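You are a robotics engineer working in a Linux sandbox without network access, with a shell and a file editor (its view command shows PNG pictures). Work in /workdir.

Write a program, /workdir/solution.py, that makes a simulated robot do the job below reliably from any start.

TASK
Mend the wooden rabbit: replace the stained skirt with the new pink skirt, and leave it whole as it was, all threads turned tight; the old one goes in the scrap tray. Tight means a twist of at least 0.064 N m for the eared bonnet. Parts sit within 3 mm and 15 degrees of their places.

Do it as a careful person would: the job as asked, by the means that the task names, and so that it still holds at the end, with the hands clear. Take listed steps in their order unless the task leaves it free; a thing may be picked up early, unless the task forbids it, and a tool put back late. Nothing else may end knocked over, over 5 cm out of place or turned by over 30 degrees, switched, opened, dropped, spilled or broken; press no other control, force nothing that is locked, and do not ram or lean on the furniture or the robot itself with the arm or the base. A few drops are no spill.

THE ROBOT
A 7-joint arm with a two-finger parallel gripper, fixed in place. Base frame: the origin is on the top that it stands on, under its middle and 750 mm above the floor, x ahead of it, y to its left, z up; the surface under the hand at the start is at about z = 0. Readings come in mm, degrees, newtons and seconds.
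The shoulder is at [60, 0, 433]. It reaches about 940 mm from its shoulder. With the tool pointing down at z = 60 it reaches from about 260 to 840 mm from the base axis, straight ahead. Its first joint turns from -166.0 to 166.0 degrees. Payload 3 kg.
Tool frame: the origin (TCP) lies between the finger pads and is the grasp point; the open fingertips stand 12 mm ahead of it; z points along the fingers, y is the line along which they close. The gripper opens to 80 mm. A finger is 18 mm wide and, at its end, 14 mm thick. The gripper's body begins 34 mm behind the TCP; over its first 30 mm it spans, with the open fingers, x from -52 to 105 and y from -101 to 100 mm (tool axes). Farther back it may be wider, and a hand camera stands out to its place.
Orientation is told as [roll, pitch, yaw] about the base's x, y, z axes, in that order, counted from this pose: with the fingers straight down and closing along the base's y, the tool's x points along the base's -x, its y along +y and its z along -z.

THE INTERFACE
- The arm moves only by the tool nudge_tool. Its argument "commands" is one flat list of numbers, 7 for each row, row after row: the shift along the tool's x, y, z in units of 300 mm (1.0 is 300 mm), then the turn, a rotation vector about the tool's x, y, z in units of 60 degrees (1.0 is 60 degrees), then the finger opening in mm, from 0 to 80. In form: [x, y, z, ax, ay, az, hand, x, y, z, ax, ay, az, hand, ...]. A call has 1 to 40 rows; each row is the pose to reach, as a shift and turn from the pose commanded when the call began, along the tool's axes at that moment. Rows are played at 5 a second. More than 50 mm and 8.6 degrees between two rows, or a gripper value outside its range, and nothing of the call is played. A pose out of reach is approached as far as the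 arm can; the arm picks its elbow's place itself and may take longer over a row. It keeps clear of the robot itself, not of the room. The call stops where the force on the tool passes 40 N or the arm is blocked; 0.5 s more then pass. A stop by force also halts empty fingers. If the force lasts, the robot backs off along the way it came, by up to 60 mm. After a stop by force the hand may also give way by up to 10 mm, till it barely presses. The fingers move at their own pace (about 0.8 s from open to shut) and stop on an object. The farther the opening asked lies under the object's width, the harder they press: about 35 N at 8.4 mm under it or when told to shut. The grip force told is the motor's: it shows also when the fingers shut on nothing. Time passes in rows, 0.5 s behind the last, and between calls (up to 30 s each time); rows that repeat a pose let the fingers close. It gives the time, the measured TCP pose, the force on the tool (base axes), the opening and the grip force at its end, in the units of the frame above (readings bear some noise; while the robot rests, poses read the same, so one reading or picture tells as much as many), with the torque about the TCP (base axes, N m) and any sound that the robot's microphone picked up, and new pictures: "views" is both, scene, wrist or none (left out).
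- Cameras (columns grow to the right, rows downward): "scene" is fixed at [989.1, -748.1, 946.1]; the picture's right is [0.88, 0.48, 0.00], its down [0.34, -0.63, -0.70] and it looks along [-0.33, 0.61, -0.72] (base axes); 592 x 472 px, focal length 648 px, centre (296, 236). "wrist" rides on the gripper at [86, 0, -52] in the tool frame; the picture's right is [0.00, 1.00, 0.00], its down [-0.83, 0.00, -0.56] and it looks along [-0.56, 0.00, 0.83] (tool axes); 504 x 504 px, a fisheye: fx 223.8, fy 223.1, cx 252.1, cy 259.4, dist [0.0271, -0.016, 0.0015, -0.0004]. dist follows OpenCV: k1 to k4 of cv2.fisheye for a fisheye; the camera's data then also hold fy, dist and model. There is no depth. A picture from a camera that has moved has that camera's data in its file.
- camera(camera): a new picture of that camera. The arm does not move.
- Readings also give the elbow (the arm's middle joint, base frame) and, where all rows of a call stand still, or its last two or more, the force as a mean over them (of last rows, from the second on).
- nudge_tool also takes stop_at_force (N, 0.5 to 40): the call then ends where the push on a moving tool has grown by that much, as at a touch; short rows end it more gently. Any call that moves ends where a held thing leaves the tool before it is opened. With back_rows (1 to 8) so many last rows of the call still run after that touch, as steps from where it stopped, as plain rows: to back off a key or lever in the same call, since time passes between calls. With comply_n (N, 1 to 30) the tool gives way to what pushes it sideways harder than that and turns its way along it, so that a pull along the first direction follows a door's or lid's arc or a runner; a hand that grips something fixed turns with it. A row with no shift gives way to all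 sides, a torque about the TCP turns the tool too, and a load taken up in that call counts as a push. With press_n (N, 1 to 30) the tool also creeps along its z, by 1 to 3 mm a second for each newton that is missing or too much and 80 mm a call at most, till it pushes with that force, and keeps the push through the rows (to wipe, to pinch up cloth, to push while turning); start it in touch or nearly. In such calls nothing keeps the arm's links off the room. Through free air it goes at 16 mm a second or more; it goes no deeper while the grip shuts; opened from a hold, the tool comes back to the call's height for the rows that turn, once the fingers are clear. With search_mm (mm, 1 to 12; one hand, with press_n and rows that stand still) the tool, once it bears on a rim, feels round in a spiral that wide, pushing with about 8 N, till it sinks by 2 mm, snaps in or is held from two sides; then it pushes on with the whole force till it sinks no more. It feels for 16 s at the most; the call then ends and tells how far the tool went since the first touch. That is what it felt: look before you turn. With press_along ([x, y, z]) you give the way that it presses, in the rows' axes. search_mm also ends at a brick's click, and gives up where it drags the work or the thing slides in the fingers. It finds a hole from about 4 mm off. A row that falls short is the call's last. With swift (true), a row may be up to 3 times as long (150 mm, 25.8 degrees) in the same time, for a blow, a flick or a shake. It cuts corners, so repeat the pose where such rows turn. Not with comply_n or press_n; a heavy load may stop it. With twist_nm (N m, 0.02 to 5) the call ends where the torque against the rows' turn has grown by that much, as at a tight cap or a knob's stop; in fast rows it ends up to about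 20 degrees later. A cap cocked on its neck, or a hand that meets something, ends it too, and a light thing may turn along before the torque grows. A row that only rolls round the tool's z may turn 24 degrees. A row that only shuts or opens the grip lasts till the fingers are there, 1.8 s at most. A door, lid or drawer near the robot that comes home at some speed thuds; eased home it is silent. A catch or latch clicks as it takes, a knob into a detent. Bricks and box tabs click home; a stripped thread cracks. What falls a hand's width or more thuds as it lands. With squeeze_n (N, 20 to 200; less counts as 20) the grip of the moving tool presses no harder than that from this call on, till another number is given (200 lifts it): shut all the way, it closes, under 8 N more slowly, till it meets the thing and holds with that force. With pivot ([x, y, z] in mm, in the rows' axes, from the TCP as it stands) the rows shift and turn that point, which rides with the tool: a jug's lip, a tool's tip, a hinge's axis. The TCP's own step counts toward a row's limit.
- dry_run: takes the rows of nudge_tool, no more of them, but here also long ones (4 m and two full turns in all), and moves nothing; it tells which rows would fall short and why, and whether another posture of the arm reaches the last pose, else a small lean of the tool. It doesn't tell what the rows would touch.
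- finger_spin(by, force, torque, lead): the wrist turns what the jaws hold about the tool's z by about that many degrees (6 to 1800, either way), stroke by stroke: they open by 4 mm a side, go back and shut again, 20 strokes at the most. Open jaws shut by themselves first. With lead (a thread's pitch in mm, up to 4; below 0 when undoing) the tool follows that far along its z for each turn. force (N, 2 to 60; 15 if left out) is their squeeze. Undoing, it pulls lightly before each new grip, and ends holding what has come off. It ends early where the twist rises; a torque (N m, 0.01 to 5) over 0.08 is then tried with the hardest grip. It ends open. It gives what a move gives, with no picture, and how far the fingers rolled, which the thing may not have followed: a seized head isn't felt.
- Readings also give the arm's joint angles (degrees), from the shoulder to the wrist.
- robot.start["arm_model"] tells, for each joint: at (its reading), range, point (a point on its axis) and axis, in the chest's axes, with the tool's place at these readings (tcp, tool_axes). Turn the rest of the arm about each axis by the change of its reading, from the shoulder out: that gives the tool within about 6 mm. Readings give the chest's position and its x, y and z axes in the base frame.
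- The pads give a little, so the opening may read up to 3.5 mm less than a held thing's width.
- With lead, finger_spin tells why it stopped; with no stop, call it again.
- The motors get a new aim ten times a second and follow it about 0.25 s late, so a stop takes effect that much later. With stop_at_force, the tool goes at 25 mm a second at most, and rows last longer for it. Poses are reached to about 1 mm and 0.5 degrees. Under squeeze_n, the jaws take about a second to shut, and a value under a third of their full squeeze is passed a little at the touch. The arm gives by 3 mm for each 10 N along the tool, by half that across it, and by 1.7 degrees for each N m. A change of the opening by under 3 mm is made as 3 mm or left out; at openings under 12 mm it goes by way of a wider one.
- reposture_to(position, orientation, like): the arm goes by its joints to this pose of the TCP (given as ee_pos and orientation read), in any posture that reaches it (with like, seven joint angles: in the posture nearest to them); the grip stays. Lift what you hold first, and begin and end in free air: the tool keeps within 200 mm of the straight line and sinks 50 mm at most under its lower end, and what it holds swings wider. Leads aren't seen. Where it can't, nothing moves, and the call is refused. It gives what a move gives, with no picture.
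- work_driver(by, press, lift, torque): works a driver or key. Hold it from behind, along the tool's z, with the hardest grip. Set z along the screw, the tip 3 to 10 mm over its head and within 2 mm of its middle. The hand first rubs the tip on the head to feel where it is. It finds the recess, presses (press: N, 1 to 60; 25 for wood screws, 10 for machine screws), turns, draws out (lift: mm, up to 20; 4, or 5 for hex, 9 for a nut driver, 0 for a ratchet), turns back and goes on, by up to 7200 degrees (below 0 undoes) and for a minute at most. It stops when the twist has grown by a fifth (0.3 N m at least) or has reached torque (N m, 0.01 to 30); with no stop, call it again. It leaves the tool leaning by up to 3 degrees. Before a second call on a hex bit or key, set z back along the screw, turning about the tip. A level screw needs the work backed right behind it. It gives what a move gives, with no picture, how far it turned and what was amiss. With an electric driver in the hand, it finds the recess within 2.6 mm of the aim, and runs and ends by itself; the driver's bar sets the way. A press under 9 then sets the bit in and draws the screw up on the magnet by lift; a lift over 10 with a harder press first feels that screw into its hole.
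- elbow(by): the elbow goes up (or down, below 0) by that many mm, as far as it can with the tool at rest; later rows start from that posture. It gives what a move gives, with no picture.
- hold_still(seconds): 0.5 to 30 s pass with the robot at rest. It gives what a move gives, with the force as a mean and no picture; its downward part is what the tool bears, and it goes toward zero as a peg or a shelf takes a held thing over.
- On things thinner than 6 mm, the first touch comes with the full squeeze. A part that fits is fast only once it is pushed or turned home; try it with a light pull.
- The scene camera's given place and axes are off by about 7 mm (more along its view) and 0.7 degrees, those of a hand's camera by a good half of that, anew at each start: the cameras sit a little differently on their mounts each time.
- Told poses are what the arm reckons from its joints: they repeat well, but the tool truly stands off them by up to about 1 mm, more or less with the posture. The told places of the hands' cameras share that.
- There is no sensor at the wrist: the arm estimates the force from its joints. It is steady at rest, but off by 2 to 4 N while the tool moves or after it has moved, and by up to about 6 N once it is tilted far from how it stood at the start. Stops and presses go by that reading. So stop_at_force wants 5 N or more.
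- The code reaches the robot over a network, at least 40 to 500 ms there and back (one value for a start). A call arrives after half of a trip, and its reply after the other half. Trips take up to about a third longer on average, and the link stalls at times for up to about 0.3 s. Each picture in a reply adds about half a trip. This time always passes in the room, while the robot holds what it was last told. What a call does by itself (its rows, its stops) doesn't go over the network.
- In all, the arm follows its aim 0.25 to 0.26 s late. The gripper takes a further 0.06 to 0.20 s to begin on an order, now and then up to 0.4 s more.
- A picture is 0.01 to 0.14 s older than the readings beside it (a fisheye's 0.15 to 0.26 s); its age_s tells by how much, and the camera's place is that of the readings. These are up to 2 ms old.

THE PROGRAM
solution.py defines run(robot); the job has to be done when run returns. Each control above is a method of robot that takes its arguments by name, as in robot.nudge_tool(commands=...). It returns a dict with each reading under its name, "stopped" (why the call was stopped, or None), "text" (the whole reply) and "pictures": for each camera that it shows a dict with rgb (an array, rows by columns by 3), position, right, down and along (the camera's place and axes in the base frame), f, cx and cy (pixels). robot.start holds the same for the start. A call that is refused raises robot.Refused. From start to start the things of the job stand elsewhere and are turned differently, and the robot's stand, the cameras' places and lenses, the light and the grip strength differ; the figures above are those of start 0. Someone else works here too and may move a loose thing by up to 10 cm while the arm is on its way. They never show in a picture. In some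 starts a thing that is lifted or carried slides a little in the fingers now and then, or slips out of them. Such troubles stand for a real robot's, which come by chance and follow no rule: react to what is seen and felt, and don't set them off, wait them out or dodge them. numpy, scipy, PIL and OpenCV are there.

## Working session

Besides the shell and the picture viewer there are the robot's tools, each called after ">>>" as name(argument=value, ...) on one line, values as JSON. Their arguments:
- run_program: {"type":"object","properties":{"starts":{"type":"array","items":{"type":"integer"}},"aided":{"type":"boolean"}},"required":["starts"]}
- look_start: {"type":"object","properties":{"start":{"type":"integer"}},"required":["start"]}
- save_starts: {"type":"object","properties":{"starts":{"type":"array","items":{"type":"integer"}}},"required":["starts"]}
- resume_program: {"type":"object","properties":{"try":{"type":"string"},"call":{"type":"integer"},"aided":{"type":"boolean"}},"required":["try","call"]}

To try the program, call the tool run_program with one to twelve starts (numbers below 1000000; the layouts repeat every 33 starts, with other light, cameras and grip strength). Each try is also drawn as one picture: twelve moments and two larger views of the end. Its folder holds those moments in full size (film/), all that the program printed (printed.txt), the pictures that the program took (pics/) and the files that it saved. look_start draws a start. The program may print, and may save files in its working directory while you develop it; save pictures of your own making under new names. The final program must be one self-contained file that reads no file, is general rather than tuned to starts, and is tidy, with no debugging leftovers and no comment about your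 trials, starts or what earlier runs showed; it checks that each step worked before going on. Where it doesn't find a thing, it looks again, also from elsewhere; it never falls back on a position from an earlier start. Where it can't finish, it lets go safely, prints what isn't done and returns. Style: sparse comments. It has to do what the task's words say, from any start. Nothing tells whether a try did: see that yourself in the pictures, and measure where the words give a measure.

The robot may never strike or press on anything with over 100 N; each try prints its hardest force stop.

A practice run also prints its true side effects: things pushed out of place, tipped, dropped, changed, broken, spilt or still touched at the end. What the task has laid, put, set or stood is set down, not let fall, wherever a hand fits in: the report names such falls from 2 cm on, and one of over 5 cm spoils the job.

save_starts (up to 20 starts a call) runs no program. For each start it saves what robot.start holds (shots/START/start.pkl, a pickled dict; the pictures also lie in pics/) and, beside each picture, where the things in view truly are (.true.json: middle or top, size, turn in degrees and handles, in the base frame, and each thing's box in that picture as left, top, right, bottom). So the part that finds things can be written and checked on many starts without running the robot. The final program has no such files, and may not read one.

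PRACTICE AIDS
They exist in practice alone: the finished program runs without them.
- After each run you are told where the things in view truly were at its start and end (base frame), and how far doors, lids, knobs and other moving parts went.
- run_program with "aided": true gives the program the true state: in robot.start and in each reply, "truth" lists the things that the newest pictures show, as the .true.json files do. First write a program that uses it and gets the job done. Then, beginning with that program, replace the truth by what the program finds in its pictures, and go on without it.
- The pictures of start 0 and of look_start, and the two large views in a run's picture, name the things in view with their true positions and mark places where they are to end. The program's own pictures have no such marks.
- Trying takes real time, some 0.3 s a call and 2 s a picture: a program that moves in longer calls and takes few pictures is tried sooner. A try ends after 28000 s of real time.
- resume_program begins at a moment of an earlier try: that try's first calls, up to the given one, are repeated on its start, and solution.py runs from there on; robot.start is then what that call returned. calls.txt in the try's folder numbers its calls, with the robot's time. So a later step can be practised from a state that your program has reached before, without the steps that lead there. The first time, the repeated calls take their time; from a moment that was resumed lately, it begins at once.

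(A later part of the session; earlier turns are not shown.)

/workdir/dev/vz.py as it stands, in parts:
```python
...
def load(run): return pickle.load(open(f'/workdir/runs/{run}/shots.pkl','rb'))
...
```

>>> run_program(starts=[327,360,236,237,238,239,240,241,242,243])

```text
start 327: the program ran to its end; ended at 1092 s after 619 calls; force stops 0; side effects: none; picture: runs/060_start327/film.png
truly, at the start (base frame, mm): rabbit stand middle [298.0, -76.0, 86.0], turned -10.0 degrees; pink skirt middle [270.0, 38.0, 25.0], turned -109.0 degrees; blue bodice middle [297.0, -80.0, 91.0], turned -10.0 degrees; ruff collar middle [298.0, -76.0, 115.0], turned -10.0 degrees; wooden rabbit head middle [297.0, -80.0, 140.0], turned -10.0 degrees; eared bonnet middle [298.0, -76.0, 194.0], turned -10.0 degrees; stained skirt middle [298.0, -76.0, 47.0], turned -10.0 degrees; scrap tray top [525.0, -10.0, 4.0], turned 0.0 degrees
truly, at the end (base frame, mm): rabbit stand middle [297.0, -74.0, 86.0], turned -14.0 degrees; pink skirt middle [298.0, -74.0, 47.0], turned 85.0 degrees; blue bodice middle [297.0, -77.0, 91.0], turned -15.0 degrees; ruff collar middle [298.0, -73.0, 115.0], turned -13.0 degrees; wooden rabbit head middle [296.0, -77.0, 140.0], turned -16.0 degrees; eared bonnet middle [297.0, -74.0, 194.0], turned -18.0 degrees; stained skirt middle [517.0, 2.0, 29.0], turned 115.0 degrees; scrap tray top [525.0, -10.0, 4.0], turned 0.0 degrees; ball of yarn middle [401.0, 202.0, 49.0], turned -173.0 degrees; scrap tray middle [525.0, -10.0, 11.0], turned 0.0 degrees; ball of yarn middle [467.0, 271.0, 104.0], turned -160.0 degrees; ball of yarn middle [553.0, 223.0, 55.0], turned 9.0 degrees; wicker basket middle [470.0, 260.0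, 43.0], turned -172.0 degrees; ball of yarn middle [386.0, 313.0, 53.0], turned 20.0 degrees; doll ear middle [237.0, 381.0, 224.0], turned to 0.1 degrees (shut -60.0, open 60.0)
truly, parts that move: doll ear turns from -60 (shut) to 60 (open) degrees: 0.1 at the start, 0.1 to 0.1 on the way, 0.1 at the end; doll ear turns from -60 (shut) to 60 (open) degrees: 0.1 at the start, 0.1 to 0.1 on the way, 0.1 at the end; doll ear turns from -60 (shut) to 60 (open) degrees: 0.1 at the start, 0.1 to 0.1 on the way, 0.1 at the end; far doll arm turns from -40 (shut) to 170 (open) degrees: 0 at the start, 0 to 0 on the way, 0 at the end

start 360: the program ran to its end; ended at 1447 s after 703 calls; force stops 0; side effects: none; picture: runs/060_start360/film.png
truly, at the start (base frame, mm): rabbit stand middle [298.0, -76.0, 86.0], turned -10.0 degrees; pink skirt middle [271.0, 37.0, 25.0], turned -109.0 degrees; blue bodice middle [297.0, -80.0, 91.0], turned -10.0 degrees; ruff collar middle [298.0, -76.0, 115.0], turned -10.0 degrees; wooden rabbit head middle [297.0, -80.0, 140.0], turned -10.0 degrees; eared bonnet middle [298.0, -76.0, 194.0], turned -10.0 degrees; stained skirt middle [298.0, -76.0, 47.0], turned -10.0 degrees; scrap tray top [525.0, -10.0, 4.0], turned 0.0 degrees; scrap tray middle [525.0, -10.0, 11.0], turned 0.0 degrees; ball of yarn middle [401.0, 202.0, 49.0], turned -173.0 degrees; ball of yarn middle [553.0, 223.0, 55.0], turned 9.0 degrees; ball of yarn middle [467.0, 270.0, 104.0], turned -160.0 degrees; wicker basket middle [470.0, 260.0, 43.0], turned -172.0 degrees
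truly, at the end (base frame, mm): rabbit stand middle [299.0, -74.0, 86.0], turned -15.0 degrees; pink skirt middle [299.0, -74.0, 47.0], turned -108.0 degrees; blue bodice middle [298.0, -78.0, 91.0], turned -15.0 degrees; ruff collar middle [299.0, -74.0, 115.0], turned -11.0 degrees; wooden rabbit head middle [299.0, -78.0, 140.0], turned -15.0 degrees; eared bonnet middle [299.0, -74.0, 194.0], turned -17.0 degrees; stained skirt middle [522.0, -12.0, 29.0], turned -157.0 degrees; scrap tray top [525.0, -10.0, 4.0], turned 0.0 degrees; scrap tray middle [525.0, -10.0, 11.0], turned 0.0 degrees
truly, parts that move: doll ear turns from -60 (shut) to 60 (open) degrees: 0.1 at the start, 0.1 to 0.1 on the way, 0.1 at the end; far doll arm turns from -40 (shut) to 170 (open) degrees: 0 at the start, 0 to 0 on the way, 0 at the end

start 236: the program ran to its end; ended at 1111 s after 540 calls; force stops 0; side effects: none; picture: runs/060_start236/film.png
truly, at the start (base frame, mm): rabbit stand middle [697.0, -44.0, 86.0], turned 92.0 degrees; pink skirt middle [585.0, -176.0, 25.0], turned -127.0 degrees; blue bodice middle [700.0, -44.0, 91.0], turned 92.0 degrees; ruff collar middle [697.0, -44.0, 115.0], turned 92.0 degrees; wooden rabbit head middle [700.0, -44.0, 140.0], turned 92.0 degrees; eared bonnet middle [697.0, -44.0, 194.0], turned 92.0 degrees; stained skirt middle [697.0, -44.0, 47.0], turned 92.0 degrees; scrap tray top [660.0, 125.0, 4.0], turned 90.0 degrees; doll ear middle [269.0, -163.0, 224.0], turned to 0.1 degrees (shut -60.0, open 60.0); doll ear middle [195.0, -161.0, 224.0], turned to 0.1 degrees (shut -60.0, open 60.0); far doll arm middle [297.0, -209.0, 67.0], turned to 0.0 degrees (shut -40.0, open 170.0);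 felt rabbit doll middle [230.0, -211.0, 106.0], turned -90.0 degrees; lace roll middle [335.0, -299.0, 18.0], turned -90.0 degrees; grey ribbon roll middle [310.0, -285.0, 20.0], turned -90.0 degrees; pink ribbon roll middle [351.0, -336.0, 19.0], turned -90.0 degrees; doll skirt middle [227.0, -235.0, 50.0], its own corners [[177.0, -216.0, 6.0], [168.0, -348.0, 36.0], [268.0, -344.0, 33.0], [278.0, -169.0, 11.0]], 49% lying open
truly, at the end (base frame, mm): rabbit stand middle [694.0, -46.0, 86.0], turned 81.0 degrees; pink skirt middle [694.0, -45.0, 47.0], turned -132.0 degrees; blue bodice middle [697.0, -46.0, 91.0], turned 80.0 degrees; ruff collar middle [693.0, -46.0, 115.0], turned 82.0 degrees; wooden rabbit head middle [697.0, -47.0, 140.0], turned 80.0 degrees; eared bonnet middle [694.0, -46.0, 194.0], turned 79.0 degrees; stained skirt middle [642.0, 138.0, 29.0], turned 120.0 degrees; scrap tray top [660.0, 125.0, 4.0], turned 90.0 degrees; doll ear middle [269.0, -163.0, 224.0], turned to 0.1 degrees (shut -60.0, open 60.0); ball of yarn middle [448.0, 1.0, 49.0], turned -83.0 degrees; ball of yarn middle [379.0, 67.0, 104.0], turned -70.0 degrees; far doll arm middle [297.0, -209.0, 67.0], turned to 0.0 degrees (shut -40.0, open 170.0); ball of yarn middle [337.0, -14.0, 53.0], turned 110.0 degrees; doll ear middle [195.0, -161.0, 224.0], turned to 0.1 degrees (shut -60.0, open 60.0); lace roll middle [335.0, -299.0, 18.0], turned -90.0 degrees; pink ribbon roll middle [351.0, -336.0, 19.0], turned -90.0 degrees
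truly, parts that move: doll ear turns from -60 (shut) to 60 (open) degrees: 0.1 at the start, 0.1 to 0.1 on the way, 0.1 at the end; doll ear turns from -60 (shut) to 60 (open) degrees: 0.1 at the start, 0.1 to 0.1 on the way, 0.1 at the end; far doll arm turns from -40 (shut) to 170 (open) degrees: 0 at the start, 0 to 0 on the way, 0 at the end; doll ear turns from -60 (shut) to 60 (open) degrees: 0.1 at the start, 0.1 to 0.1 on the way, 0.1 at the end; doll leg turns from -12 (shut) to 85 (open) degrees: -0.1 at the start, -0.1 to -0.1 on the way, -0.1 at the end

start 237: the program ran to its end; ended at 1096 s after 573 calls; force stops 0; side effects: none; picture: runs/060_start237/film.png
truly, at the start (base frame, mm): rabbit stand middle [627.0, -32.0, 86.0], turned 82.0 degrees; pink skirt middle [664.0, -219.0, 25.0], turned -88.0 degrees; blue bodice middle [631.0, -32.0, 91.0], turned 82.0 degrees; ruff collar middle [627.0, -32.0, 115.0], turned 82.0 degrees; wooden rabbit head middle [631.0, -32.0, 140.0], turned 82.0 degrees; eared bonnet middle [627.0, -32.0, 194.0], turned 82.0 degrees; stained skirt middle [627.0, -32.0, 47.0], turned 82.0 degrees; scrap tray top [660.0, 125.0, 4.0], turned 90.0 degrees; ball of yarn middle [379.0, 67.0, 104.0], turned -70.0 degrees; doll ear middle [269.0, -163.0, 224.0], turned to 0.1 degrees (shut -60.0, open 60.0); ball of yarn middle [448.0, 1.0, 49.0], turned -83.0 degrees; ball of yarn middle [427.0, 153.0, 55.0], turned 99.0 degrees; ball of yarn middle [337.0, -14.0, 53.0], turned 110.0 degrees; wicker basket middle [390.0, 70.0, 43.0], turned -82.0 degrees; ball of yarn middle [320.0, 137.0, 48.0], turned -94.0 degrees; doll ear middle [195.0, -161.0, 224.0], turned to 0.1 degrees (shut -60.0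, open 60.0)
truly, at the end (base frame, mm): rabbit stand middle [626.0, -33.0, 86.0], turned 70.0 degrees; pink skirt middle [626.0, -34.0, 47.0], turned 6.0 degrees; blue bodice middle [630.0, -35.0, 91.0], turned 71.0 degrees; ruff collar middle [627.0, -33.0, 115.0], turned 70.0 degrees; wooden rabbit head middle [630.0, -35.0, 140.0], turned 71.0 degrees; eared bonnet middle [626.0, -33.0, 194.0], turned 69.0 degrees; stained skirt middle [641.0, 110.0, 29.0], turned -12.0 degrees; scrap tray top [660.0, 125.0, 4.0], turned 90.0 degrees; doll ear middle [269.0, -163.0, 224.0], turned to 0.1 degrees (shut -60.0, open 60.0); ball of yarn middle [448.0, 1.0, 49.0], turned -83.0 degrees; ball of yarn middle [379.0, 67.0, 104.0], turned -70.0 degrees; doll ear middle [195.0, -161.0, 224.0], turned to 0.1 degrees (shut -60.0, open 60.0); ball of yarn middle [337.0, -14.0, 53.0], turned 110.0 degrees; felt rabbit doll middle [230.0, -211.0, 106.0], turned -90.0 degrees; lace roll middle [335.0, -299.0, 18.0], turned -90.0 degrees; pink ribbon roll middle [351.0, -336.0, 19.0], turned -90.0 degrees
truly, parts that move: doll ear turns from -60 (shut) to 60 (open) degrees: 0.1 at the start, 0.1 to 0.1 on the way, 0.1 at the end; doll ear turns from -60 (shut) to 60 (open) degrees: 0.1 at the start, 0.1 to 0.1 on the way, 0.1 at the end; far doll arm turns from -40 (shut) to 170 (open) degrees: 0 at the start, 0 to 0 on the way, 0 at the end; doll ear turns from -60 (shut) to 60 (open) degrees: 0.1 at the start, 0.1 to 0.1 on the way, 0.1 at the end; doll leg turns from -12 (shut) to 85 (open) degrees: -0.1 at the start, -0.1 to -0.1 on the way, -0.1 at the end
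Setback: the stained skirt is not where it was.

start 238: the program ran to its end; ended at 1216 s after 600 calls; force stops 0; side effects: none; picture: runs/060_start238/film.png
truly, at the start (base frame, mm): rabbit stand middle [408.0, -72.0, 86.0], turned 8.0 degrees; pink skirt middle [395.0, 54.0, 25.0], turned -40.0 degrees; blue bodice middle [409.0, -76.0, 91.0], turned 8.0 degrees; ruff collar middle [408.0, -72.0, 115.0], turned 8.0 degrees; wooden rabbit head middle [409.0, -76.0, 140.0], turned 8.0 degrees; eared bonnet middle [408.0, -72.0, 194.0], turned 8.0 degrees; stained skirt middle [408.0, -72.0, 47.0], turned 8.0 degrees; scrap tray top [575.0, -10.0, 4.0], turned 0.0 degrees; ball of yarn middle [517.0, 270.0, 104.0], turned -160.0 degrees; ball of yarn middle [451.0, 202.0, 49.0], turned -173.0 degrees; doll ear middle [287.0, 381.0, 224.0], turned to 0.1 degrees (shut -60.0, open 60.0); ball of yarn middle [603.0, 223.0, 55.0], turned 9.0 degrees; ball of yarn middle [436.0, 313.0, 53.0], turned 20.0 degrees; wicker basket middle [520.0, 260.0, 43.0], turned -172.0 degrees; ball of yarn middle [587.0, 330.0, 48.0], turned 176.0 degrees; scrap tray middle [575.0, -10.0, 11.0], turned 0.0 degrees
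truly, at the end (base frame, mm): rabbit stand middle [412.0, -76.0, 86.0], turned 0.0 degrees; pink skirt middle [412.0, -75.0, 47.0], turned -111.0 degrees; blue bodice middle [413.0, -80.0, 91.0], turned 0.0 degrees; ruff collar middle [413.0, -76.0, 115.0], turned 0.0 degrees; wooden rabbit head middle [413.0, -79.0, 140.0], turned 0.0 degrees; eared bonnet middle [412.0, -76.0, 194.0], turned -1.0 degrees; stained skirt middle [576.0, -13.0, 29.0], turned -12.0 degrees; scrap tray top [575.0, -10.0, 4.0], turned 0.0 degrees; scrap tray middle [575.0, -10.0, 11.0], turned 0.0 degrees; ball of yarn middle [451.0, 202.0, 49.0], turned -173.0 degrees
truly, parts that move: doll ear turns from -60 (shut) to 60 (open) degrees: 0.1 at the start, 0.1 to 0.1 on the way, 0.1 at the end; doll ear turns from -60 (shut) to 60 (open) degrees: 0.1 at the start, 0.1 to 0.1 on the way, 0.1 at the end; doll ear turns from -60 (shut) to 60 (open) degrees: 0.1 at the start, 0.1 to 0.1 on the way, 0.1 at the end; far doll arm turns from -40 (shut) to 170 (open) degrees: 0 at the start, 0 to 0 on the way, 0 at the end

start 239: the program ran to its end; ended at 2032 s after 1102 calls; force stops 0; side effects: none; picture: runs/060_start239/film.png
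truly, at the start (base frame, mm): rabbit stand middle [332.0, -31.0, 86.0], turned -16.0 degrees; pink skirt middle [261.0, 160.0, 25.0], turned 66.0 degrees; blue bodice middle [331.0, -34.0, 91.0], turned -16.0 degrees; ruff collar middle [332.0, -31.0, 115.0], turned -16.0 degrees; wooden rabbit head middle [331.0, -34.0, 140.0], turned -16.0 degrees; eared bonnet middle [332.0, -31.0, 194.0], turned -16.0 degrees; stained skirt middle [332.0, -31.0, 47.0], turned -16.0 degrees; scrap tray top [575.0, -10.0, 4.0], turned 0.0 degrees; ball of yarn middle [517.0, 270.0, 104.0], turned -160.0 degrees; ball of yarn middle [603.0, 223.0, 55.0], turned 9.0 degrees; ball of yarn middle [451.0, 202.0, 49.0], turned -173.0 degrees; wicker basket middle [520.0, 260.0, 43.0], turned -172.0 degrees; scrap tray middle [575.0, -10.0, 11.0], turned 0.0 degrees; ball of yarn middle [436.0, 313.0, 53.0], turned 20.0 degrees; ball of yarn middle [587.0, 330.0, 48.0], turned 176.0 degrees; doll ear middle [287.0, 381.0, 224.0], turned to 0.1 degrees (shut -60.0, open 60.0)
truly, at the end (base frame, mm): rabbit stand middle [332.0, -28.0, 86.0], turned -32.0 degrees; pink skirt middle [333.0, -28.0, 47.0], turned -26.0 degrees; blue bodice middle [330.0, -31.0, 91.0], turned -32.0 degrees; ruff collar middle [333.0, -28.0, 115.0], turned -33.0 degrees; wooden rabbit head middle [330.0, -32.0, 140.0], turned -32.0 degrees; eared bonnet middle [332.0, -28.0, 194.0], turned -34.0 degrees; stained skirt middle [584.0, -23.0, 29.0], turned -66.0 degrees; scrap tray top [575.0, -10.0, 4.0], turned 0.0 degrees; scrap tray middle [575.0, -10.0, 11.0], turned 0.0 degrees
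truly, parts that move: doll ear turns from -60 (shut) to 60 (open) degrees: 0.1 at the start, 0.1 to 0.1 on the way, 0.1 at the end; doll ear turns from -60 (shut) to 60 (open) degrees: 0.1 at the start, 0.1 to 0.1 on the way, 0.1 at the end; doll ear turns from -60 (shut) to 60 (open) degrees: 0.1 at the start, 0.1 to 0.1 on the way, 0.1 at the end; far doll arm turns from -40 (shut) to 170 (open) degrees: 0 at the start, 0 to 0 on the way, 0 at the end
Setback: the arm finds no clear way.
Setback: the bonnet is not where it was.

start 240: the program ran to its end; ended at 1122 s after 616 calls; force stops 0; side effects: none; picture: runs/060_start240/film.png
truly, at the start (base frame, mm): rabbit stand middle [679.0, -62.0, 86.0], turned 149.0 degrees; pink skirt middle [682.0, -215.0, 25.0], turned 62.0 degrees; blue bodice middle [681.0, -59.0, 91.0], turned 149.0 degrees; ruff collar middle [679.0, -62.0, 115.0], turned 149.0 degrees; wooden rabbit head middle [681.0, -59.0, 140.0], turned 149.0 degrees; eared bonnet middle [679.0, -62.0, 194.0], turned 149.0 degrees; stained skirt middle [679.0, -62.0, 47.0], turned 149.0 degrees; scrap tray top [660.0, 125.0, 4.0], turned 90.0 degrees; doll ear middle [269.0, -163.0, 224.0], turned to 0.1 degrees (shut -60.0, open 60.0); ball of yarn middle [379.0, 67.0, 104.0], turned -70.0 degrees; doll ear middle [195.0, -161.0, 224.0], turned to 0.1 degrees (shut -60.0, open 60.0); ball of yarn middle [448.0, 1.0, 49.0], turned -83.0 degrees; ball of yarn middle [337.0, -14.0, 53.0], turned 110.0 degrees; far doll arm middle [297.0, -209.0, 67.0], turned to 0.0 degrees (shut -40.0, open 170.0); wicker basket middle [390.0, 70.0, 43.0], turned -82.0 degrees; ball of yarn middle [427.0, 153.0, 55.0], turned 99.0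 degrees
truly, at the end (base frame, mm): rabbit stand middle [679.0, -65.0, 86.0], turned 137.0 degrees; pink skirt middle [679.0, -65.0, 47.0], turned 112.0 degrees; blue bodice middle [681.0, -63.0, 91.0], turned 136.0 degrees; ruff collar middle [679.0, -65.0, 115.0], turned 76.0 degrees; wooden rabbit head middle [682.0, -63.0, 140.0], turned 136.0 degrees; eared bonnet middle [679.0, -65.0, 194.0], turned 137.0 degrees; stained skirt middle [657.0, 124.0, 29.0], turned -168.0 degrees; scrap tray top [660.0, 125.0, 4.0], turned 90.0 degrees; scrap tray middle [660.0, 125.0, 11.0], turned 90.0 degrees
truly, parts that move: doll ear turns from -60 (shut) to 60 (open) degrees: 0.1 at the start, 0.1 to 0.1 on the way, 0.1 at the end; doll ear turns from -60 (shut) to 60 (open) degrees: 0.1 at the start, 0.1 to 0.1 on the way, 0.1 at the end; far doll arm turns from -40 (shut) to 170 (open) degrees: 0 at the start, 0 to 0 on the way, 0 at the end; doll ear turns from -60 (shut) to 60 (open) degrees: 0.1 at the start, 0.1 to 0.1 on the way, 0.1 at the end; doll leg turns from -12 (shut) to 85 (open) degrees: -0.1 at the start, -0.1 to -0.1 on the way, -0.1 at the end
Setback: something is in the hand's way.
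Setback: the part slipped in the fingers.

start 241: the program ran to its end; ended at 778 s after 316 calls; force stops 0; side effects: none; picture: runs/060_start241/film.png
truly, at the start (base frame, mm): rabbit stand middle [342.0, -2.0, 86.0], turned -36.0 degrees; pink skirt middle [172.0, 69.0, 25.0], turned -104.0 degrees; blue bodice middle [340.0, -5.0, 91.0], turned -36.0 degrees; ruff collar middle [342.0, -2.0, 115.0], turned -36.0 degrees; wooden rabbit head middle [340.0, -5.0, 140.0], turned -36.0 degrees; eared bonnet middle [342.0, -2.0, 194.0], turned -36.0 degrees; stained skirt middle [342.0, -2.0, 47.0], turned -36.0 degrees; scrap tray top [525.0, -10.0, 4.0], turned 0.0 degrees
truly, at the end (base frame, mm): rabbit stand middle [342.0, -2.0, 86.0], turned -36.0 degrees; pink skirt middle [150.0, 66.0, 25.0], turned -113.0 degrees; blue bodice middle [233.0, -88.0, 19.0], turned -148.0 degrees; ruff collar middle [546.0, -102.0, 5.0], turned -125.0 degrees; wooden rabbit head middle [594.0, 90.0, 20.0], turned -164.0 degrees; eared bonnet middle [626.0, -42.0, 33.0], turned 170.0 degrees; stained skirt middle [523.0, -16.0, 29.0], turned -126.0 degrees; scrap tray top [525.0, -10.0, 4.0], turned 0.0 degrees; ball of yarn middle [401.0, 202.0, 49.0], turned -173.0 degrees; far doll arm middle [191.0, 353.0, 67.0], turned to 0.0 degrees (shut -40.0, open 170.0); ball of yarn middle [386.0, 313.0, 53.0], turned 20.0 degrees; lace roll middle [101.0, 315.0, 18.0], turned 180.0 degrees; ball of yarn middle [467.0, 270.0, 104.0], turned -160.0 degrees; pink ribbon roll middle [64.0, 299.0, 19.0], turned 180.0 degrees; grey ribbon roll middle [115.0, 340.0, 20.0], turned 180.0 degrees; wicker basket middle [470.0, 260.0, 43.0], turned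 -172.0 degrees
truly, parts that move: doll ear turns from -60 (shut) to 60 (open) degrees: 0.1 at the start, 0.1 to 0.1 on the way, 0.1 at the end; doll ear turns from -60 (shut) to 60 (open) degrees: 0.1 at the start, 0.1 to 0.1 on the way, 0.1 at the end; far doll arm turns from -40 (shut) to 170 (open) degrees: 0 at the start, 0 to 0 on the way, 0 at the end; doll ear turns from -60 (shut) to 60 (open) degrees: 0.1 at the start, 0.1 to 0.1 on the way, 0.1 at the end
Setback: the part slipped in the fingers.
Setback: the arm finds no clear way.
Setback: the arm finds no clear way.
Setback: the arm finds no clear way.
Setback: the arm finds no clear way.
Setback: the arm finds no clear way.
Setback: the arm finds no clear way.
Giving up: too much went wrong.
Not done: the pink skirt is not on the rabbit; the bodice is not on the rabbit; the collar is not on the rabbit; the head is not on the rabbit; the bonnet is not on the rabbit; the bonnet is not tight.

start 242: the program ran to its end; ended at 1102 s after 580 calls; force stops 0; side effects: none; picture: runs/060_start242/film.png
truly, at the start (base frame, mm): rabbit stand middle [28.0, -265.0, 86.0], turned -68.0 degrees; pink skirt middle [-50.0, -462.0, 25.0], turned 9.0 degrees; blue bodice middle [24.0, -266.0, 91.0], turned -68.0 degrees; ruff collar middle [28.0, -265.0, 115.0], turned -68.0 degrees; wooden rabbit head middle [24.0, -266.0, 140.0], turned -68.0 degrees; eared bonnet middle [28.0, -265.0, 194.0], turned -68.0 degrees; stained skirt middle [28.0, -265.0, 47.0], turned -68.0 degrees; scrap tray top [-10.0, -575.0, 4.0], turned -90.0 degrees; doll ear middle [381.0, -287.0, 224.0], turned to 0.1 degrees (shut -60.0, open 60.0); doll ear middle [455.0, -289.0, 224.0], turned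 to 0.1 degrees (shut -60.0, open 60.0); felt rabbit doll middle [420.0, -239.0, 106.0], turned 90.0 degrees; far doll arm middle [353.0, -241.0, 67.0], turned to 0.0 degrees (shut -40.0, open 170.0); ball of yarn middle [271.0, -517.0, 104.0], turned 110.0 degrees; ball of yarn middle [313.0, -436.0, 53.0], turned -70.0 degrees; near doll arm middle [485.0, -245.0, 67.0], turned to 0.0 degrees (shut -40.0, open 170.0); doll skirt middle [423.0, -215.0, 50.0], its own corners [[474.0, -234.0, 6.0], [482.0, -102.0, 36.0], [382.0, -106.0, 33.0], [372.0, -281.0, 11.0]], 49% lying open
truly, at the end (base frame, mm): rabbit stand middle [29.0, -263.0, 86.0], turned -78.0 degrees; pink skirt middle [28.0, -263.0, 47.0], turned 115.0 degrees; blue bodice middle [25.0, -264.0, 91.0], turned -78.0 degrees; ruff collar middle [29.0, -264.0, 115.0], turned -81.0 degrees; wooden rabbit head middle [25.0, -264.0, 140.0], turned -79.0 degrees; eared bonnet middle [29.0, -263.0, 194.0], turned -78.0 degrees; stained skirt middle [-12.0, -576.0, 29.0], turned -90.0 degrees; scrap tray top [-10.0, -575.0, 4.0], turned -90.0 degrees; doll ear middle [381.0, -287.0, 224.0], turned to 0.1 degrees (shut -60.0, open 60.0); ball of yarn middle [202.0, -451.0, 49.0], turned 97.0 degrees; ball of yarn middle [271.0, -517.0, 104.0], turned 110.0 degrees; ball of yarn middle [313.0, -436.0, 53.0], turned -70.0 degrees; doll ear middle [455.0, -289.0, 224.0], turned to 0.1 degrees (shut -60.0, open 60.0); wicker basket middle [260.0, -520.0, 43.0], turned 98.0 degrees; far doll arm middle [353.0, -241.0, 67.0], turned to 0.0 degrees (shut -40.0, open 170.0); ball of yarn middle [223.0, -603.0, 55.0], turned -81.0 degrees
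truly, parts that move: doll ear turns from -60 (shut) to 60 (open) degrees: 0.1 at the start, 0.1 to 0.1 on the way, 0.1 at the end; doll ear turns from -60 (shut) to 60 (open) degrees: 0.1 at the start, 0.1 to 0.1 on the way, 0.1 at the end; far doll arm turns from -40 (shut) to 170 (open) degrees: 0 at the start, 0 to 0 on the way, 0 at the end; near doll arm turns from -40 (shut) to 170 (open) degrees: 0 at the start, 0 to 0 on the way, 0 at the end; doll ear turns from -60 (shut) to 60 (open) degrees: 0.1 at the start, 0.1 to 0.1 on the way, 0.1 at the end; doll leg turns from -12 (shut) to 85 (open) degrees: -0.1 at the start, -0.1 to -0.1 on the way, -0.1 at the end

start 243: the program ran to its end; ended at 1416 s after 777 calls; force stops 0; side effects: none; picture: runs/060_start243/film.png
truly, at the start (base frame, mm): rabbit stand middle [716.0, -28.0, 86.0], turned 85.0 degrees; pink skirt middle [596.0, -4.0, 25.0], turned 35.0 degrees; blue bodice middle [720.0, -29.0, 91.0], turned 85.0 degrees; ruff collar middle [716.0, -28.0, 115.0], turned 85.0 degrees; wooden rabbit head middle [720.0, -29.0, 140.0], turned 85.0 degrees; eared bonnet middle [716.0, -28.0, 194.0], turned 85.0 degrees; stained skirt middle [716.0, -28.0, 47.0], turned 85.0 degrees; scrap tray top [660.0, 125.0, 4.0], turned 90.0 degrees; doll ear middle [269.0, -163.0, 224.0], turned to 0.1 degrees (shut -60.0, open 60.0); doll ear middle [195.0, -161.0, 224.0], turned to 0.1 degrees (shut -60.0, open 60.0); felt rabbit doll middle [230.0, -211.0, 106.0], turned -90.0 degrees; far doll arm middle [297.0, -209.0, 67.0], turned to 0.0 degrees (shut -40.0, open 170.0); doll skirt middle [227.0, -235.0, 50.0], its own corners [[177.0, -216.0, 6.0], [168.0, -348.0, 36.0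], [268.0, -344.0, 33.0], [278.0, -169.0, 11.0]], 49% lying open; grey ribbon roll middle [310.0, -285.0, 20.0], turned -90.0 degrees; lace roll middle [335.0, -299.0, 18.0], turned -90.0 degrees; pink ribbon roll middle [351.0, -336.0, 19.0], turned -90.0 degrees
truly, at the end (base frame, mm): rabbit stand middle [716.0, -29.0, 86.0], turned 73.0 degrees; pink skirt middle [716.0, -29.0, 47.0], turned -84.0 degrees; blue bodice middle [719.0, -30.0, 91.0], turned 73.0 degrees; ruff collar middle [716.0, -29.0, 115.0], turned 73.0 degrees; wooden rabbit head middle [720.0, -31.0, 140.0], turned 72.0 degrees; eared bonnet middle [716.0, -29.0, 194.0], turned 74.0 degrees; stained skirt middle [644.0, 121.0, 29.0], turned 25.0 degrees; scrap tray top [660.0, 125.0, 4.0], turned 90.0 degrees; ball of yarn middle [456.0, 12.0, 47.0], turned -88.0 degrees; doll ear middle [269.0, -163.0, 224.0], turned to 0.1 degrees (shut -60.0, open 60.0); ball of yarn middle [383.0, 75.0, 95.0], turned -76.0 degrees; scrap tray middle [660.0, 125.0, 11.0], turned 90.0 degrees; far doll arm middle [297.0, -209.0, 67.0], turned to 0.0 degrees (shut -40.0, open 170.0); ball of yarn middle [338.0, -7.0, 53.0], turned 111.0 degrees
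truly, parts that move: doll ear turns from -60 (shut) to 60 (open) degrees: 0.1 at the start, 0.1 to 0.1 on the way, 0.1 at the end; doll ear turns from -60 (shut) to 60 (open) degrees: 0.1 at the start, 0.1 to 0.1 on the way, 0.1 at the end; far doll arm turns from -40 (shut) to 170 (open) degrees: 0 at the start, 0 to 0 on the way, 0 at the end; doll ear turns from -60 (shut) to 60 (open) degrees: 0.1 at the start, 0.1 to 0.1 on the way, 0.1 at the end; doll leg turns from -12 (shut) to 85 (open) degrees: -0.1 at the start, -0.1 to -0.1 on the way, -0.1 at the end
Setback: the part slipped in the fingers.
Setback: the part slipped in the fingers.
Setback: the part slipped in the fingers.
```

View /workdir/runs/060_start241/film.png

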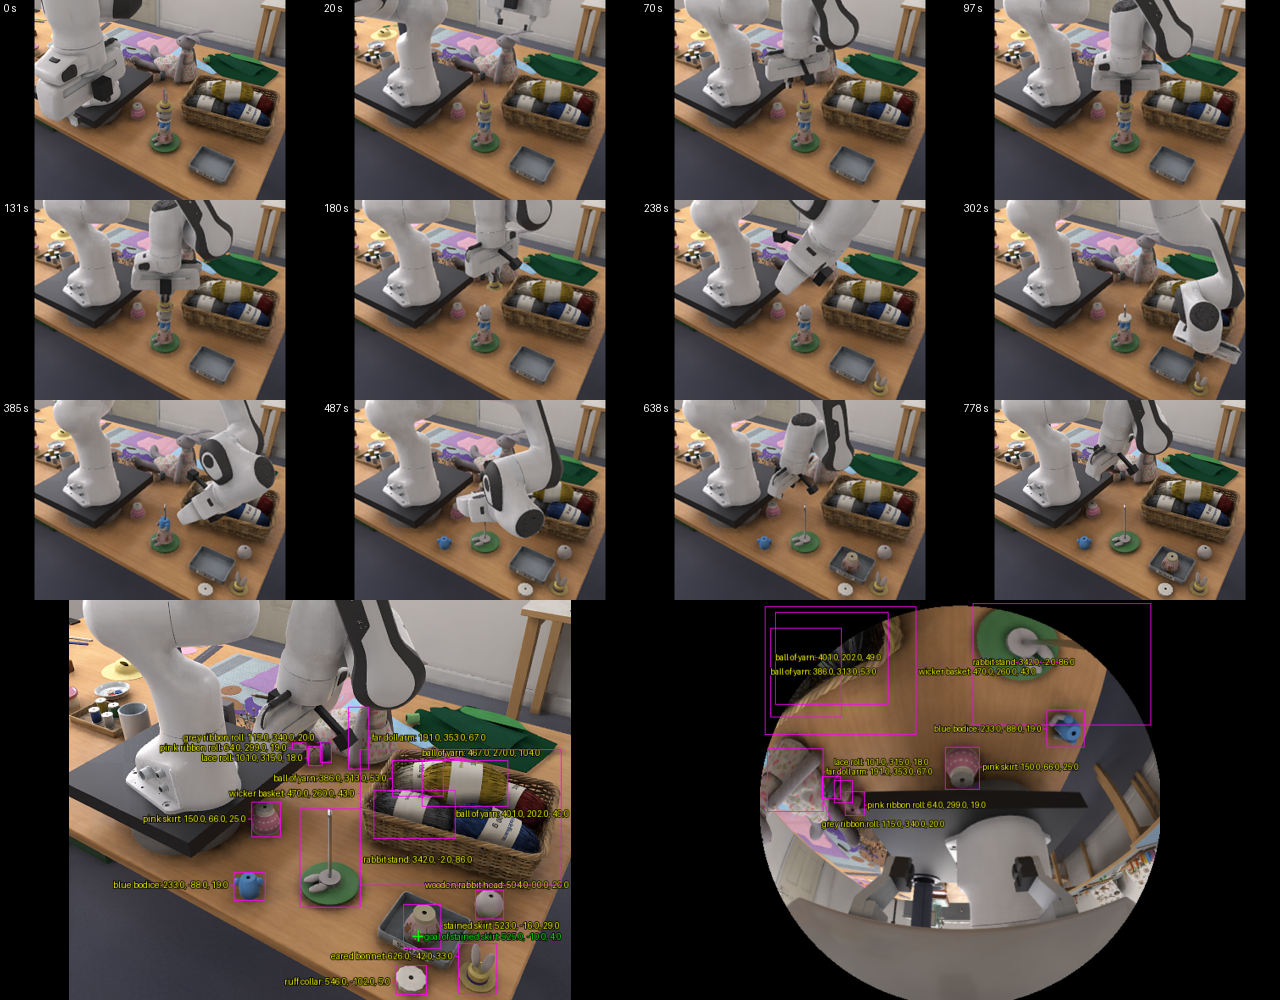

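```bash
cd /workdir; ls runs/060_start241 runs/060_start241/pics | head -30; tail -n 75 runs/060_start241/calls.txt | cut -c1-200; cat dev/seq.sh dev/lg.sh
```

```text
runs/060_start241:
calls.txt
film
film.png
pics
printed.txt
solution.py

runs/060_start241/pics:
000_scene.json
000_scene.png
000_wrist.json
000_wrist.png
001_scene.json
001_scene.png
004_wrist.json
004_wrist.png
008_wrist.json
008_wrist.png
012_wrist.json
012_wrist.png
015_wrist.json
015_wrist.png
019_wrist.json
019_wrist.png
022_wrist.json
022_wrist.png
026_wrist.json
026_wrist.png
030_wrist.json
242 509.9 s camera
243 511.0 s nudge_tool
244 514.0 s nudge_tool
245 515.0 s hold_still
246 515.2 s camera
247 516.2 s nudge_tool
248 518.6 s nudge_tool
249 519.4 s nudge_tool
250 523.0 s nudge_tool
251 524.5 s nudge_tool
252 527.3 s nudge_tool
253 528.5 s nudge_tool
254 529.6 s hold_still
255 529.7 s camera
256 543.0 s reposture_to
257 544.5 s reposture_to
258 545.5 s nudge_tool
259 546.6 s hold_still
260 546.7 s camera
261 547.7 s nudge_tool
262 551.1 s nudge_tool
263 552.2 s hold_still
264 552.3 s camera
265 553.3 s nudge_tool
266 556.1 s nudge_tool
267 557.3 s nudge_tool
268 559.3 s nudge_tool
269 560.2 s nudge_tool
270 561.8 s hold_still
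271 563.2 s nudge_tool
272 571.0 s nudge_tool
273 572.6 s reposture_to
274 573.7 s hold_still
275 573.8 s camera
276 575.7 s reposture_to
277 577.5 s reposture_to
278 578.6 s hold_still
279 578.7 s camera
280 581.4 s reposture_to
281 582.4 s hold_still
282 582.5 s camera
283 585.9 s reposture_to
284 588.1 s reposture_to
285 589.2 s hold_still
286 589.3 s camera
287 592.1 s reposture_to
288 594.3 s reposture_to
289 596.0 s reposture_to
290 597.7 s reposture_to
291 599.8 s reposture_to
292 600.9 s hold_still
293 601.0 s camera
294 602.7 s reposture_to
295 603.8 s hold_still
296 603.9 s camera
297 605.5 s reposture_to
298 606.5 s hold_still
299 606.6 s camera
300 638.3 s hold_still
301 639.1 s nudge_tool
302 643.4 s nudge_tool
303 674.5 s hold_still
304 675.3 s nudge_tool
305 706.1 s hold_still
306 706.9 s nudge_tool
307 730.5 s hold_still
308 731.3 s nudge_tool
309 751.6 s hold_still
310 752.4 s nudge_tool
311 772.6 s hold_still
312 773.4 s nudge_tool
313 775.0 s hold_still
314 775.8 s nudge_tool
315 777.4 s hold_still
316 778.2 s nudge_tool
#!/bin/bash
for r in "$@"; do echo "== $r"; grep -E "^ *[0-9]+ [A-Z]" /workdir/runs/$r/log.txt | sed 's/  */ /g; s/ cpu.*//; s/held //; s/Trouble(.//; s/TROUBLE in/!!/; s/the force on the tool passed its limit/FORCE/; s/ (the read.*//; s/stained skirt/old/; s/pink skirt/pink/' | grep -v "THREAD\|RECOVER" | cut -c1-48 | tr '\n' ';' | cut -c1-${N:-1100}; echo; done
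#!/bin/bash
# lg.sh run t0 t1 [all]: the log between two times
awk -v a=$2 -v b=$3 '$1>=a && $1<=b' /workdir/runs/$1/log.txt | if [ -z "$4" ]; then grep -v "^ *[0-9]* *#[0-9]* \(nudge\|repos\|picture\)\|step at"; else cat; fi | sed 's/  */ /g; s/\[ /[/g; s/ \]/]/g' | cut -c1-150 | head -${N:-50}
```

```bash
cd /workdir; python - <<'E'
import json,glob
for l in (10,):
    f=f'shots/{l}/pics/000_scene.true.json'
    for t in json.load(open(f))['things']:
        if t['name'] in('pink skirt','rabbit stand'): print(l,t)
import numpy as np, cv2
ims=[]
for n in (255,260,264,275):
    j=json.load(open(f'runs/060_start241/pics/{n:03d}_wrist.json')); print(n,{k:j[k] for k in j if k in('position','along','right')})
    ims.append(cv2.imread(f'runs/060_start241/pics/{n:03d}_wrist.png'))
cv2.imwrite('view/a241.png',np.vstack([np.hstack(ims[:2]),np.hstack(ims[2:])]))
E
ls runs | grep -E "start(10|43|76|109|142|175|208)$"; ls dev; cat dev/tail.py | head -80; ls runs/060_start241/film
```

```text
10 {'name': 'rabbit stand', 'centre': [342.0, -2.0, 86.0], 'size': [104.0, 104.0, 171.0], 'yaw': -36.0, 'tilt': 0, 'foot_top_z': [0.0, 171.0], 'box': [206, 352, 286, 402]}
10 {'name': 'pink skirt', 'centre': [172.0, 69.0, 25.0], 'size': [56.0, 56.0, 50.0], 'yaw': -104.0, 'tilt': 0, 'foot_top_z': [0.0, 50.0], 'box': [145, 289, 184, 334]}
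017_start10
018_start10
034_start10
035_start10
036_start10
041_start10
047_start109
051_start142
052_start208
a1.py
a2.py
a3.py
a4.py
around.sh
b1.py
b2.py
b3.py
b4.py
b5.py
b6.py
base0.py
c1.py
c10.py
c11.py
c12.py
c13.py
c14.py
c2.py
c3.py
c4.py
c5.py
c6.py
c7.py
c8.py
c9.py
cal.pkl
collect.py
collect2.py
collect3.py
collect4.py
d1.py
d10.py
d11.py
d12.py
d13.py
d14.py
d15.py
d16.py
d2.py
d3.py
d4.py
d5.py
d6.py
d7.py
d8.py
d9.py
dv.py
e1.py
e10.py
e11.py
e12.py
e2.py
e3.py
e4.py
e5.py
e6.py
e7.py
e8.py
e9.py
ev.sh
flip.py
lg.sh
lib.py
m1.py
m2.py
map.py
mk.sh
o.png
p1.py
p2.py
p3.py
p4.py
p5.py
p6.py
p7.py
p8.py
pic.py
plan.py
plan035.py
r1.py
room0.pkl
room10.pkl
room11.pkl
room12.pkl
room15.pkl
room25.pkl
room30.pkl
room8.pkl
s1.py
s2.py
s3.py
s4.py
seq.sh
shape.py
sol.py
summ.py
tail.py
throw.py
tr.py
twist.py
vz.py
x1.py
x2.py


# ======== DEV ========
import pickle as _pk, sys as _sys, time as _time, traceback as _tb
np.set_printoptions(precision=1,suppress=True,linewidth=200)
_N={'rabbit stand':'stand','pink skirt':'pink skirt','stained skirt':'stained skirt','blue bodice':'bodice','ruff collar':'collar','wooden rabbit head':'head','eared bonnet':'bonnet'}
_LOG=open('log.txt','w'); _SHOTS=[]; _S={'truth':{}, 'job':None,'t':0}
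def _log(*a): print('%5.0f'%_S['t'],*a,file=_LOG,flush=True)
def _note(reply):
    _S['t']=reply.get('time',_S['t'])
    if reply.get('pictures'):
        _S['truth']={}
        for t in reply.get('truth') or []:
            n=_N.get(t['name'])
            if n:
                f=t['yaw']-90; off={'bodice':4.0,'head':3.7}.get(n,0)
                _S['truth'][n]=(at(np.array(t['centre'])-off*ray(f)*(t['tilt']<15),t['foot_top_z'][0]),f,t['tilt'],np.array(t['centre']))
def _err(th):
    t=_S['truth'].get(th.name)
    if not t: return '%s at %s f%.0f'%(th.name,th.p,th.facing)
    return '%s at %s err %s f %.0f df %.0f tilt %.0f/%.0f'%(th.name,np.round(th.p).astype(int),at(th.middle,th.p[2])-t[0] if t[2]<15 else th.middle-t[3],t[1],wrap(th.facing-t[1]),th.tilt,t[2])
class _Robot:
    def __init__(s,r): s.r=r; s.start=r.start; s.Refused=r.Refused; s.n=0
    def __getattr__(s,k):
        def f(**kw):
            try: r=getattr(s.r,k)(**kw)
            except s.r.Refused as e: s.n+=1; _log('    #%d REFUSED'%s.n,k,str(e)[:200],np.round(_S['job'].arm.q),np.round(kw.get('like',0))); raise
            s.n+=1; _note(r)
            extra=[l for l in r['text'].split('\n') if any(w in l for w in ('sound','out of reach','heard'))]
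            if k in('nudge_tool','reposture_to'):
                _log('    #%d'%s.n,k[:5],len(kw.get('commands',[]))//7,'f%d'%kw['stop_at_force'] if 'stop_at_force' in kw else '',r['ee_pos'],'F',r['force'],'Tz',r['ft_torque'][2],'w',r['width'],np.round(r['joint angles']).astype(int),(r['stopped'] or '').replace('the force on the tool changed','FSTOP|').split('|')[0][:70],*extra)
            if k=='camera':
                j=_S['job']; _SHOTS.append(dict(n=s.n,p=j.arm.tcp,R=j.arm.tool,q=j.arm.q,width=j.arm.width,pictures=r['pictures'],truth=r.get('truth'),mount=j.arm.mount.copy(),cast=j.arm.cast,stack=[t.copy() for t in j.stack],loose=[t.copy() for t in j.loose],held=j.held and j.held.copy(),grip=j.grip))
                _log('    #%d picture %d'%(s.n,len(_SHOTS)-1))
            return r
        return f
_match=Scout.match
def _match2(self,views,group,play,*a,**k):
    sc,tr=_match(self,views,group,play,*a,**k)
    if not _S.get('quiet'): _log('  match%d %.2f mv %s'%(len(views),sc,tr[0].p-group[0].p),_err(tr[0]))
    _S['best']=max(_S.get('best',0),sc)
    return sc,tr
def _quiet(name,tell):
    f=getattr(Scout,name)
    def g(self,*a,**k):
        old=_S.get('quiet'); _S['quiet']=True; _S['best']=0; c=_time.process_time()
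        try: r=f(self,*a,**k)
        finally: _S['quiet']=old
        _log('  %s %.2f %.0fs'%(name,_S['best'],_time.process_time()-c),_err(tell(self,r,a))); return r
    setattr(Scout,name,g)
_quiet('check_grip',lambda s,r,a:s.held); _quiet('lying',lambda s,r,a:r[1]); _quiet('seated',lambda s,r,a:r[1]); _quiet('locate',lambda s,r,a:a[0][0])
Scout.match=_match2
_search=search
def search(views,group,*a,**k):
    r=_search(views,group,*a,**k); _log('  search %.2f'%r,_err(group[0])); return r
def _wrap(cls,name):
    f=getattr(cls,name)
    def g(self,*a,**k):
        _log(name.upper(),*[x.name for x in a if isinstance(x,Thing)],'held' if self.held else '',self.held.name if self.held else '','cpu %.0f'%_time.process_time())
        try: return f(self,*a,**k)
        except Trouble as e: _log('TROUBLE in',name,repr(e)); raise
    setattr(cls,name,g)
for _n in ('survey','take_off','park','scrap','fetch','put_on','recover','drag','thread','find','tighten','turn_back','inspect','give_up'):
    if hasattr(Job,_n): _wrap(Job,_n)
_go=Scout.go
def _go2(self,ways):
    if not ways: _log('  no ways')
    w=_go(self,ways); _log('  went way %d of %d cost %.1f heading %.0f dip %.0f dq %s'%([x is w for x in ways].index(True),len(ways),w.cost,bearing(ahead(w.R[0])),np.degrees(np.arctan2(-w.R[0][2,2],w.R[0][2,0])),np.round(self.arm.q-w.q[0]).astype(int))); return w
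Scout.go=_go2
_init=Job.__init__
def _init2(self,robot):
    _S['job']=self
    if _RESUME:
        D=_pk.load(open('/workdir/runs/%s/shots.pkl'%_RESUME[0],'rb')); now=robot.start; robot.start=_S['start']=D['start']; robot.n=_RESUME[1]
    _init(self,robot)
    if _RESUME:
        self.arm.read(now if 'joint angles' in now else robot.r.hold_still(seconds=0.5)); _unpack(self,D,_RESUME[1])
Job.__init__=_init2
_run=run
def run(robot):
00_0s.png
01_20s.png
02_70s.png
03_97s.png
04_131s.png
05_180s.png
06_238s.png
07_302s.png
08_385s.png
09_487s.png
10_638s.png
11_778s.pngTraceback (most recent call last):
  File "<stdin>", line 9, in <module>
FileNotFoundError: [Errno 2] No such file or directory: 'runs/060_start241/pics/255_wrist.json'
```

View /workdir/view/a241.png

```text
The path /workdir/view/a241.png does not exist. Please provide a valid path.
```

```bash
cd /workdir; ls runs/060_start241/pics/*.json | tail -14; sed -n 80,200p dev/tail.py; cat dev/plan.py dev/throw.py; N=1500 dev/seq.sh 051_start142 047_start109; cat runs/052_start208/printed.txt
```

```text
runs/060_start241/pics/262_wrist.json
runs/060_start241/pics/271_wrist.json
runs/060_start241/pics/279_wrist.json
runs/060_start241/pics/284_wrist.json
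runs/060_start241/pics/293_wrist.json
runs/060_start241/pics/299_wrist.json
runs/060_start241/pics/303_wrist.json
runs/060_start241/pics/315_wrist.json
runs/060_start241/pics/319_wrist.json
runs/060_start241/pics/322_wrist.json
runs/060_start241/pics/326_wrist.json
runs/060_start241/pics/333_wrist.json
runs/060_start241/pics/337_wrist.json
runs/060_start241/pics/340_wrist.json
def run(robot):
    _note(robot.start)
    try: _run(_Robot(robot))
    finally:
        j=_S['job']; _pk.dump(dict(shots=[{k:([(t.name,t.p,t.R) for t in v] if k in('stack','loose') else (v and (v.name,v.p,v.R)) if k=='held' else (v and (v.p,v.R)) if k=='grip' else v) for k,v in s.items()} for s in _SHOTS],room=(j.room.grid,j.room.heights,j.room.inland>0),start=_S.get('start',robot.start),states=_STATES),open('shots.pkl','wb'))
        _log('END cpu %.0f'%_time.process_time())
STEPS=90
_STATES=[]; _RESUME=None; _HOOK=None
_FLAGS=('heading','turns','upset','fit_grip','tight','unchecked')
def _pack(j):
    t=lambda x:(x.name,x.p.copy(),x.R.copy())
    return dict(n=j.robot.n,stack=[t(x) for x in j.stack],loose=[t(x) for x in j.loose],held=j.held and t(j.held),grip=j.grip and (j.grip.p,j.grip.R),
        lost=[t(x) for x in j.lost],wrong=j.wrong and j.wrong.name,flags={k:getattr(j,k) for k in _FLAGS},arm=(j.arm.opening,j.arm.least,j.arm.mount.copy(),j.arm.p,j.arm.R))
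def _unpack(j,D,n):
    s=[s for s in D['states'] if s['n']==n][0]; made={}
    def t(x):
        if x[0] not in made: made[x[0]]=Thing(x[0],x[1]); made[x[0]].R=x[2]
        return made[x[0]]
    j.stack=[t(x) for x in s['stack']]; j.loose=[t(x) for x in s['loose']]; j.held=s['held'] and t(s['held']); j.lost=[t(x) for x in s['lost']]
    j.grip=s['grip'] and Grip(*s['grip']); j.wrong=made.get(s['wrong']); j.__dict__.update(s['flags'])
    j.arm.opening,j.arm.least,j.arm.mount,j.arm.p,j.arm.R=s['arm']
    j.room.grid=D['room'][0]; j.room.set(D['room'][1],D['room'][2])
_step=Job.step
def _step2(self):
    _STATES.append(_pack(self)); _log('  step at call',self.robot.n)
    if _HOOK:
        r=_HOOK(self)
        if r is not None: return r
    return _step(self)
Job.step=_step2
_PLAN={}
_HANG=set()
_hook0=_HOOK
def _HOOK(j):
    if _START in _HANG:
        if j.stack and not _S.get('hang'): _S['hang']=1; j.turns=THREAD-200
        if j.stack and len(j.stack)<5: return False
    return _hook0(j)
_hangs=Scout.hangs
def _hangs2(self):
    views=[]; look=self.look
    self.look=lambda: views.append(look()) or views[-1]
    r=_hangs(self); del self.look
    a,b=views; grid=square(72,3)+at(self.stand.p,9); before=a.sample(a.likeness(GREEN),grid)[0]
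    _log('HANGS',r,[round(float(np.abs(b.sample(b.likeness(GREEN),grid+s)[0]-before).sum())) for s in (0,b.origin-a.origin)]); return r
Scout.hangs=_hangs2
_note0=_note; _YARN=[]
def _note(reply):
    r=_note0(reply)
    for t in reply.get('truth') or []:
        if ('yarn' in t['name'] or 'basket' in t['name'] or 'rabbit doll' in t['name']) and 'centre' in t:
            c=np.array(t['centre'][:3],float); same=[y for y in _YARN if y[0]==t['name'] and np.linalg.norm(y[1]-c)<45]
            if not same: _YARN.append([t['name'],c])
            elif np.linalg.norm(same[0][1]-c)>2.5: _log('MOVED',t['name'],same[0][1],c); same[0][1]=c
    return r
import os as _os
_START=int(_os.getcwd().split('start')[-1]) if 'start' in _os.getcwd() else -1
_CAP=2600
def _HOOK(j):
    if _S['t']>_CAP: _log('TIME CAP'); print('TIME CAP'); return False
    todo=_PLAN.get(_START,{})
    if j.held and not j.upset and not j.lost and j.fit_grip and j.held.name in todo and j.held.name==j.next_part():
        part=j.held; dip,height=todo.pop(part.name); arm=j.arm; _log('DROP',part.name,dip,height)
        pose=landing(part,j.grip,[dip])[1].shift(height*UP); others=j.besides(part)
        G=j.room.grid[::4,::4].reshape(-1,3); room=np.minimum(j.room.inland[j.room.cells(G)],np.min([t.footprint(G) for t in others],0)+20)
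        G,room=G[np.argsort(-room)[:40]],np.sort(room)[::-1][:40]
        ways=[table_way(j.grip,pose.copy().shift(g,turn(h*UP)),-r/15) for g,r in zip(G,room) for h in range(0,360,30)]
        ways=j.planner.rank(ways,others,80,load=35,limit=150)
        if not ways: _log('DROP impossible'); return None
        way=j.go(ways); arm.reach(way.p[2]); arm.least=-1; arm.fingers(80); j.track(); j.lose(j.held); j.held=None; j.upset=True; return True
== 051_start142
 0 SURVEY; 64 TAKE_OFF bonnet; 178 PARK bonnet; 250 INSPECT; 278 TAKE_OFF head; 314 PARK head; 370 TAKE_OFF collar; 406 PARK collar; 449 TAKE_OFF bodice; 488 PARK bodice; 534 TAKE_OFF old; 573 SCRAP old; 611 FETCH pink; 646 PARK pink; 690 FETCH pink; 716 PUT_ON pink; 762 FETCH bodice; 786 PUT_ON bodice; 842 FETCH collar; 871 PUT_ON collar; 916 FETCH head; 944 PUT_ON head; 1004 INSPECT; 1025 FETCH bonnet; 1059 PUT_ON bonnet; 1194 INSPECT; 1221 TIGHTEN; 1258 INSPECT; 1282 END;

== 047_start109
 0 SURVEY; 60 TAKE_OFF bonnet; 170 PARK bonnet; 223 INSPECT; 238 TAKE_OFF head; 262 !! take_off Slip('the part slipped in the f; 268 FIND head; 278 TAKE_OFF head; 308 PARK head; 348 TAKE_OFF collar; 375 PARK collar; 411 TAKE_OFF bodice; 442 PARK bodice; 481 TAKE_OFF old; 516 SCRAP old; 548 !! scrap the old is not where it was'); 555 FIND old; 586 FETCH pink; 616 PUT_ON pink; 670 FETCH bodice; 695 PUT_ON bodice; 747 FETCH collar; 776 PUT_ON collar; 819 FETCH head; 843 PUT_ON head; 888 INSPECT; 904 FETCH bonnet; 931 PUT_ON bonnet; 1048 INSPECT; 1067 TIGHTEN; 1098 INSPECT; 1118 END;
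```

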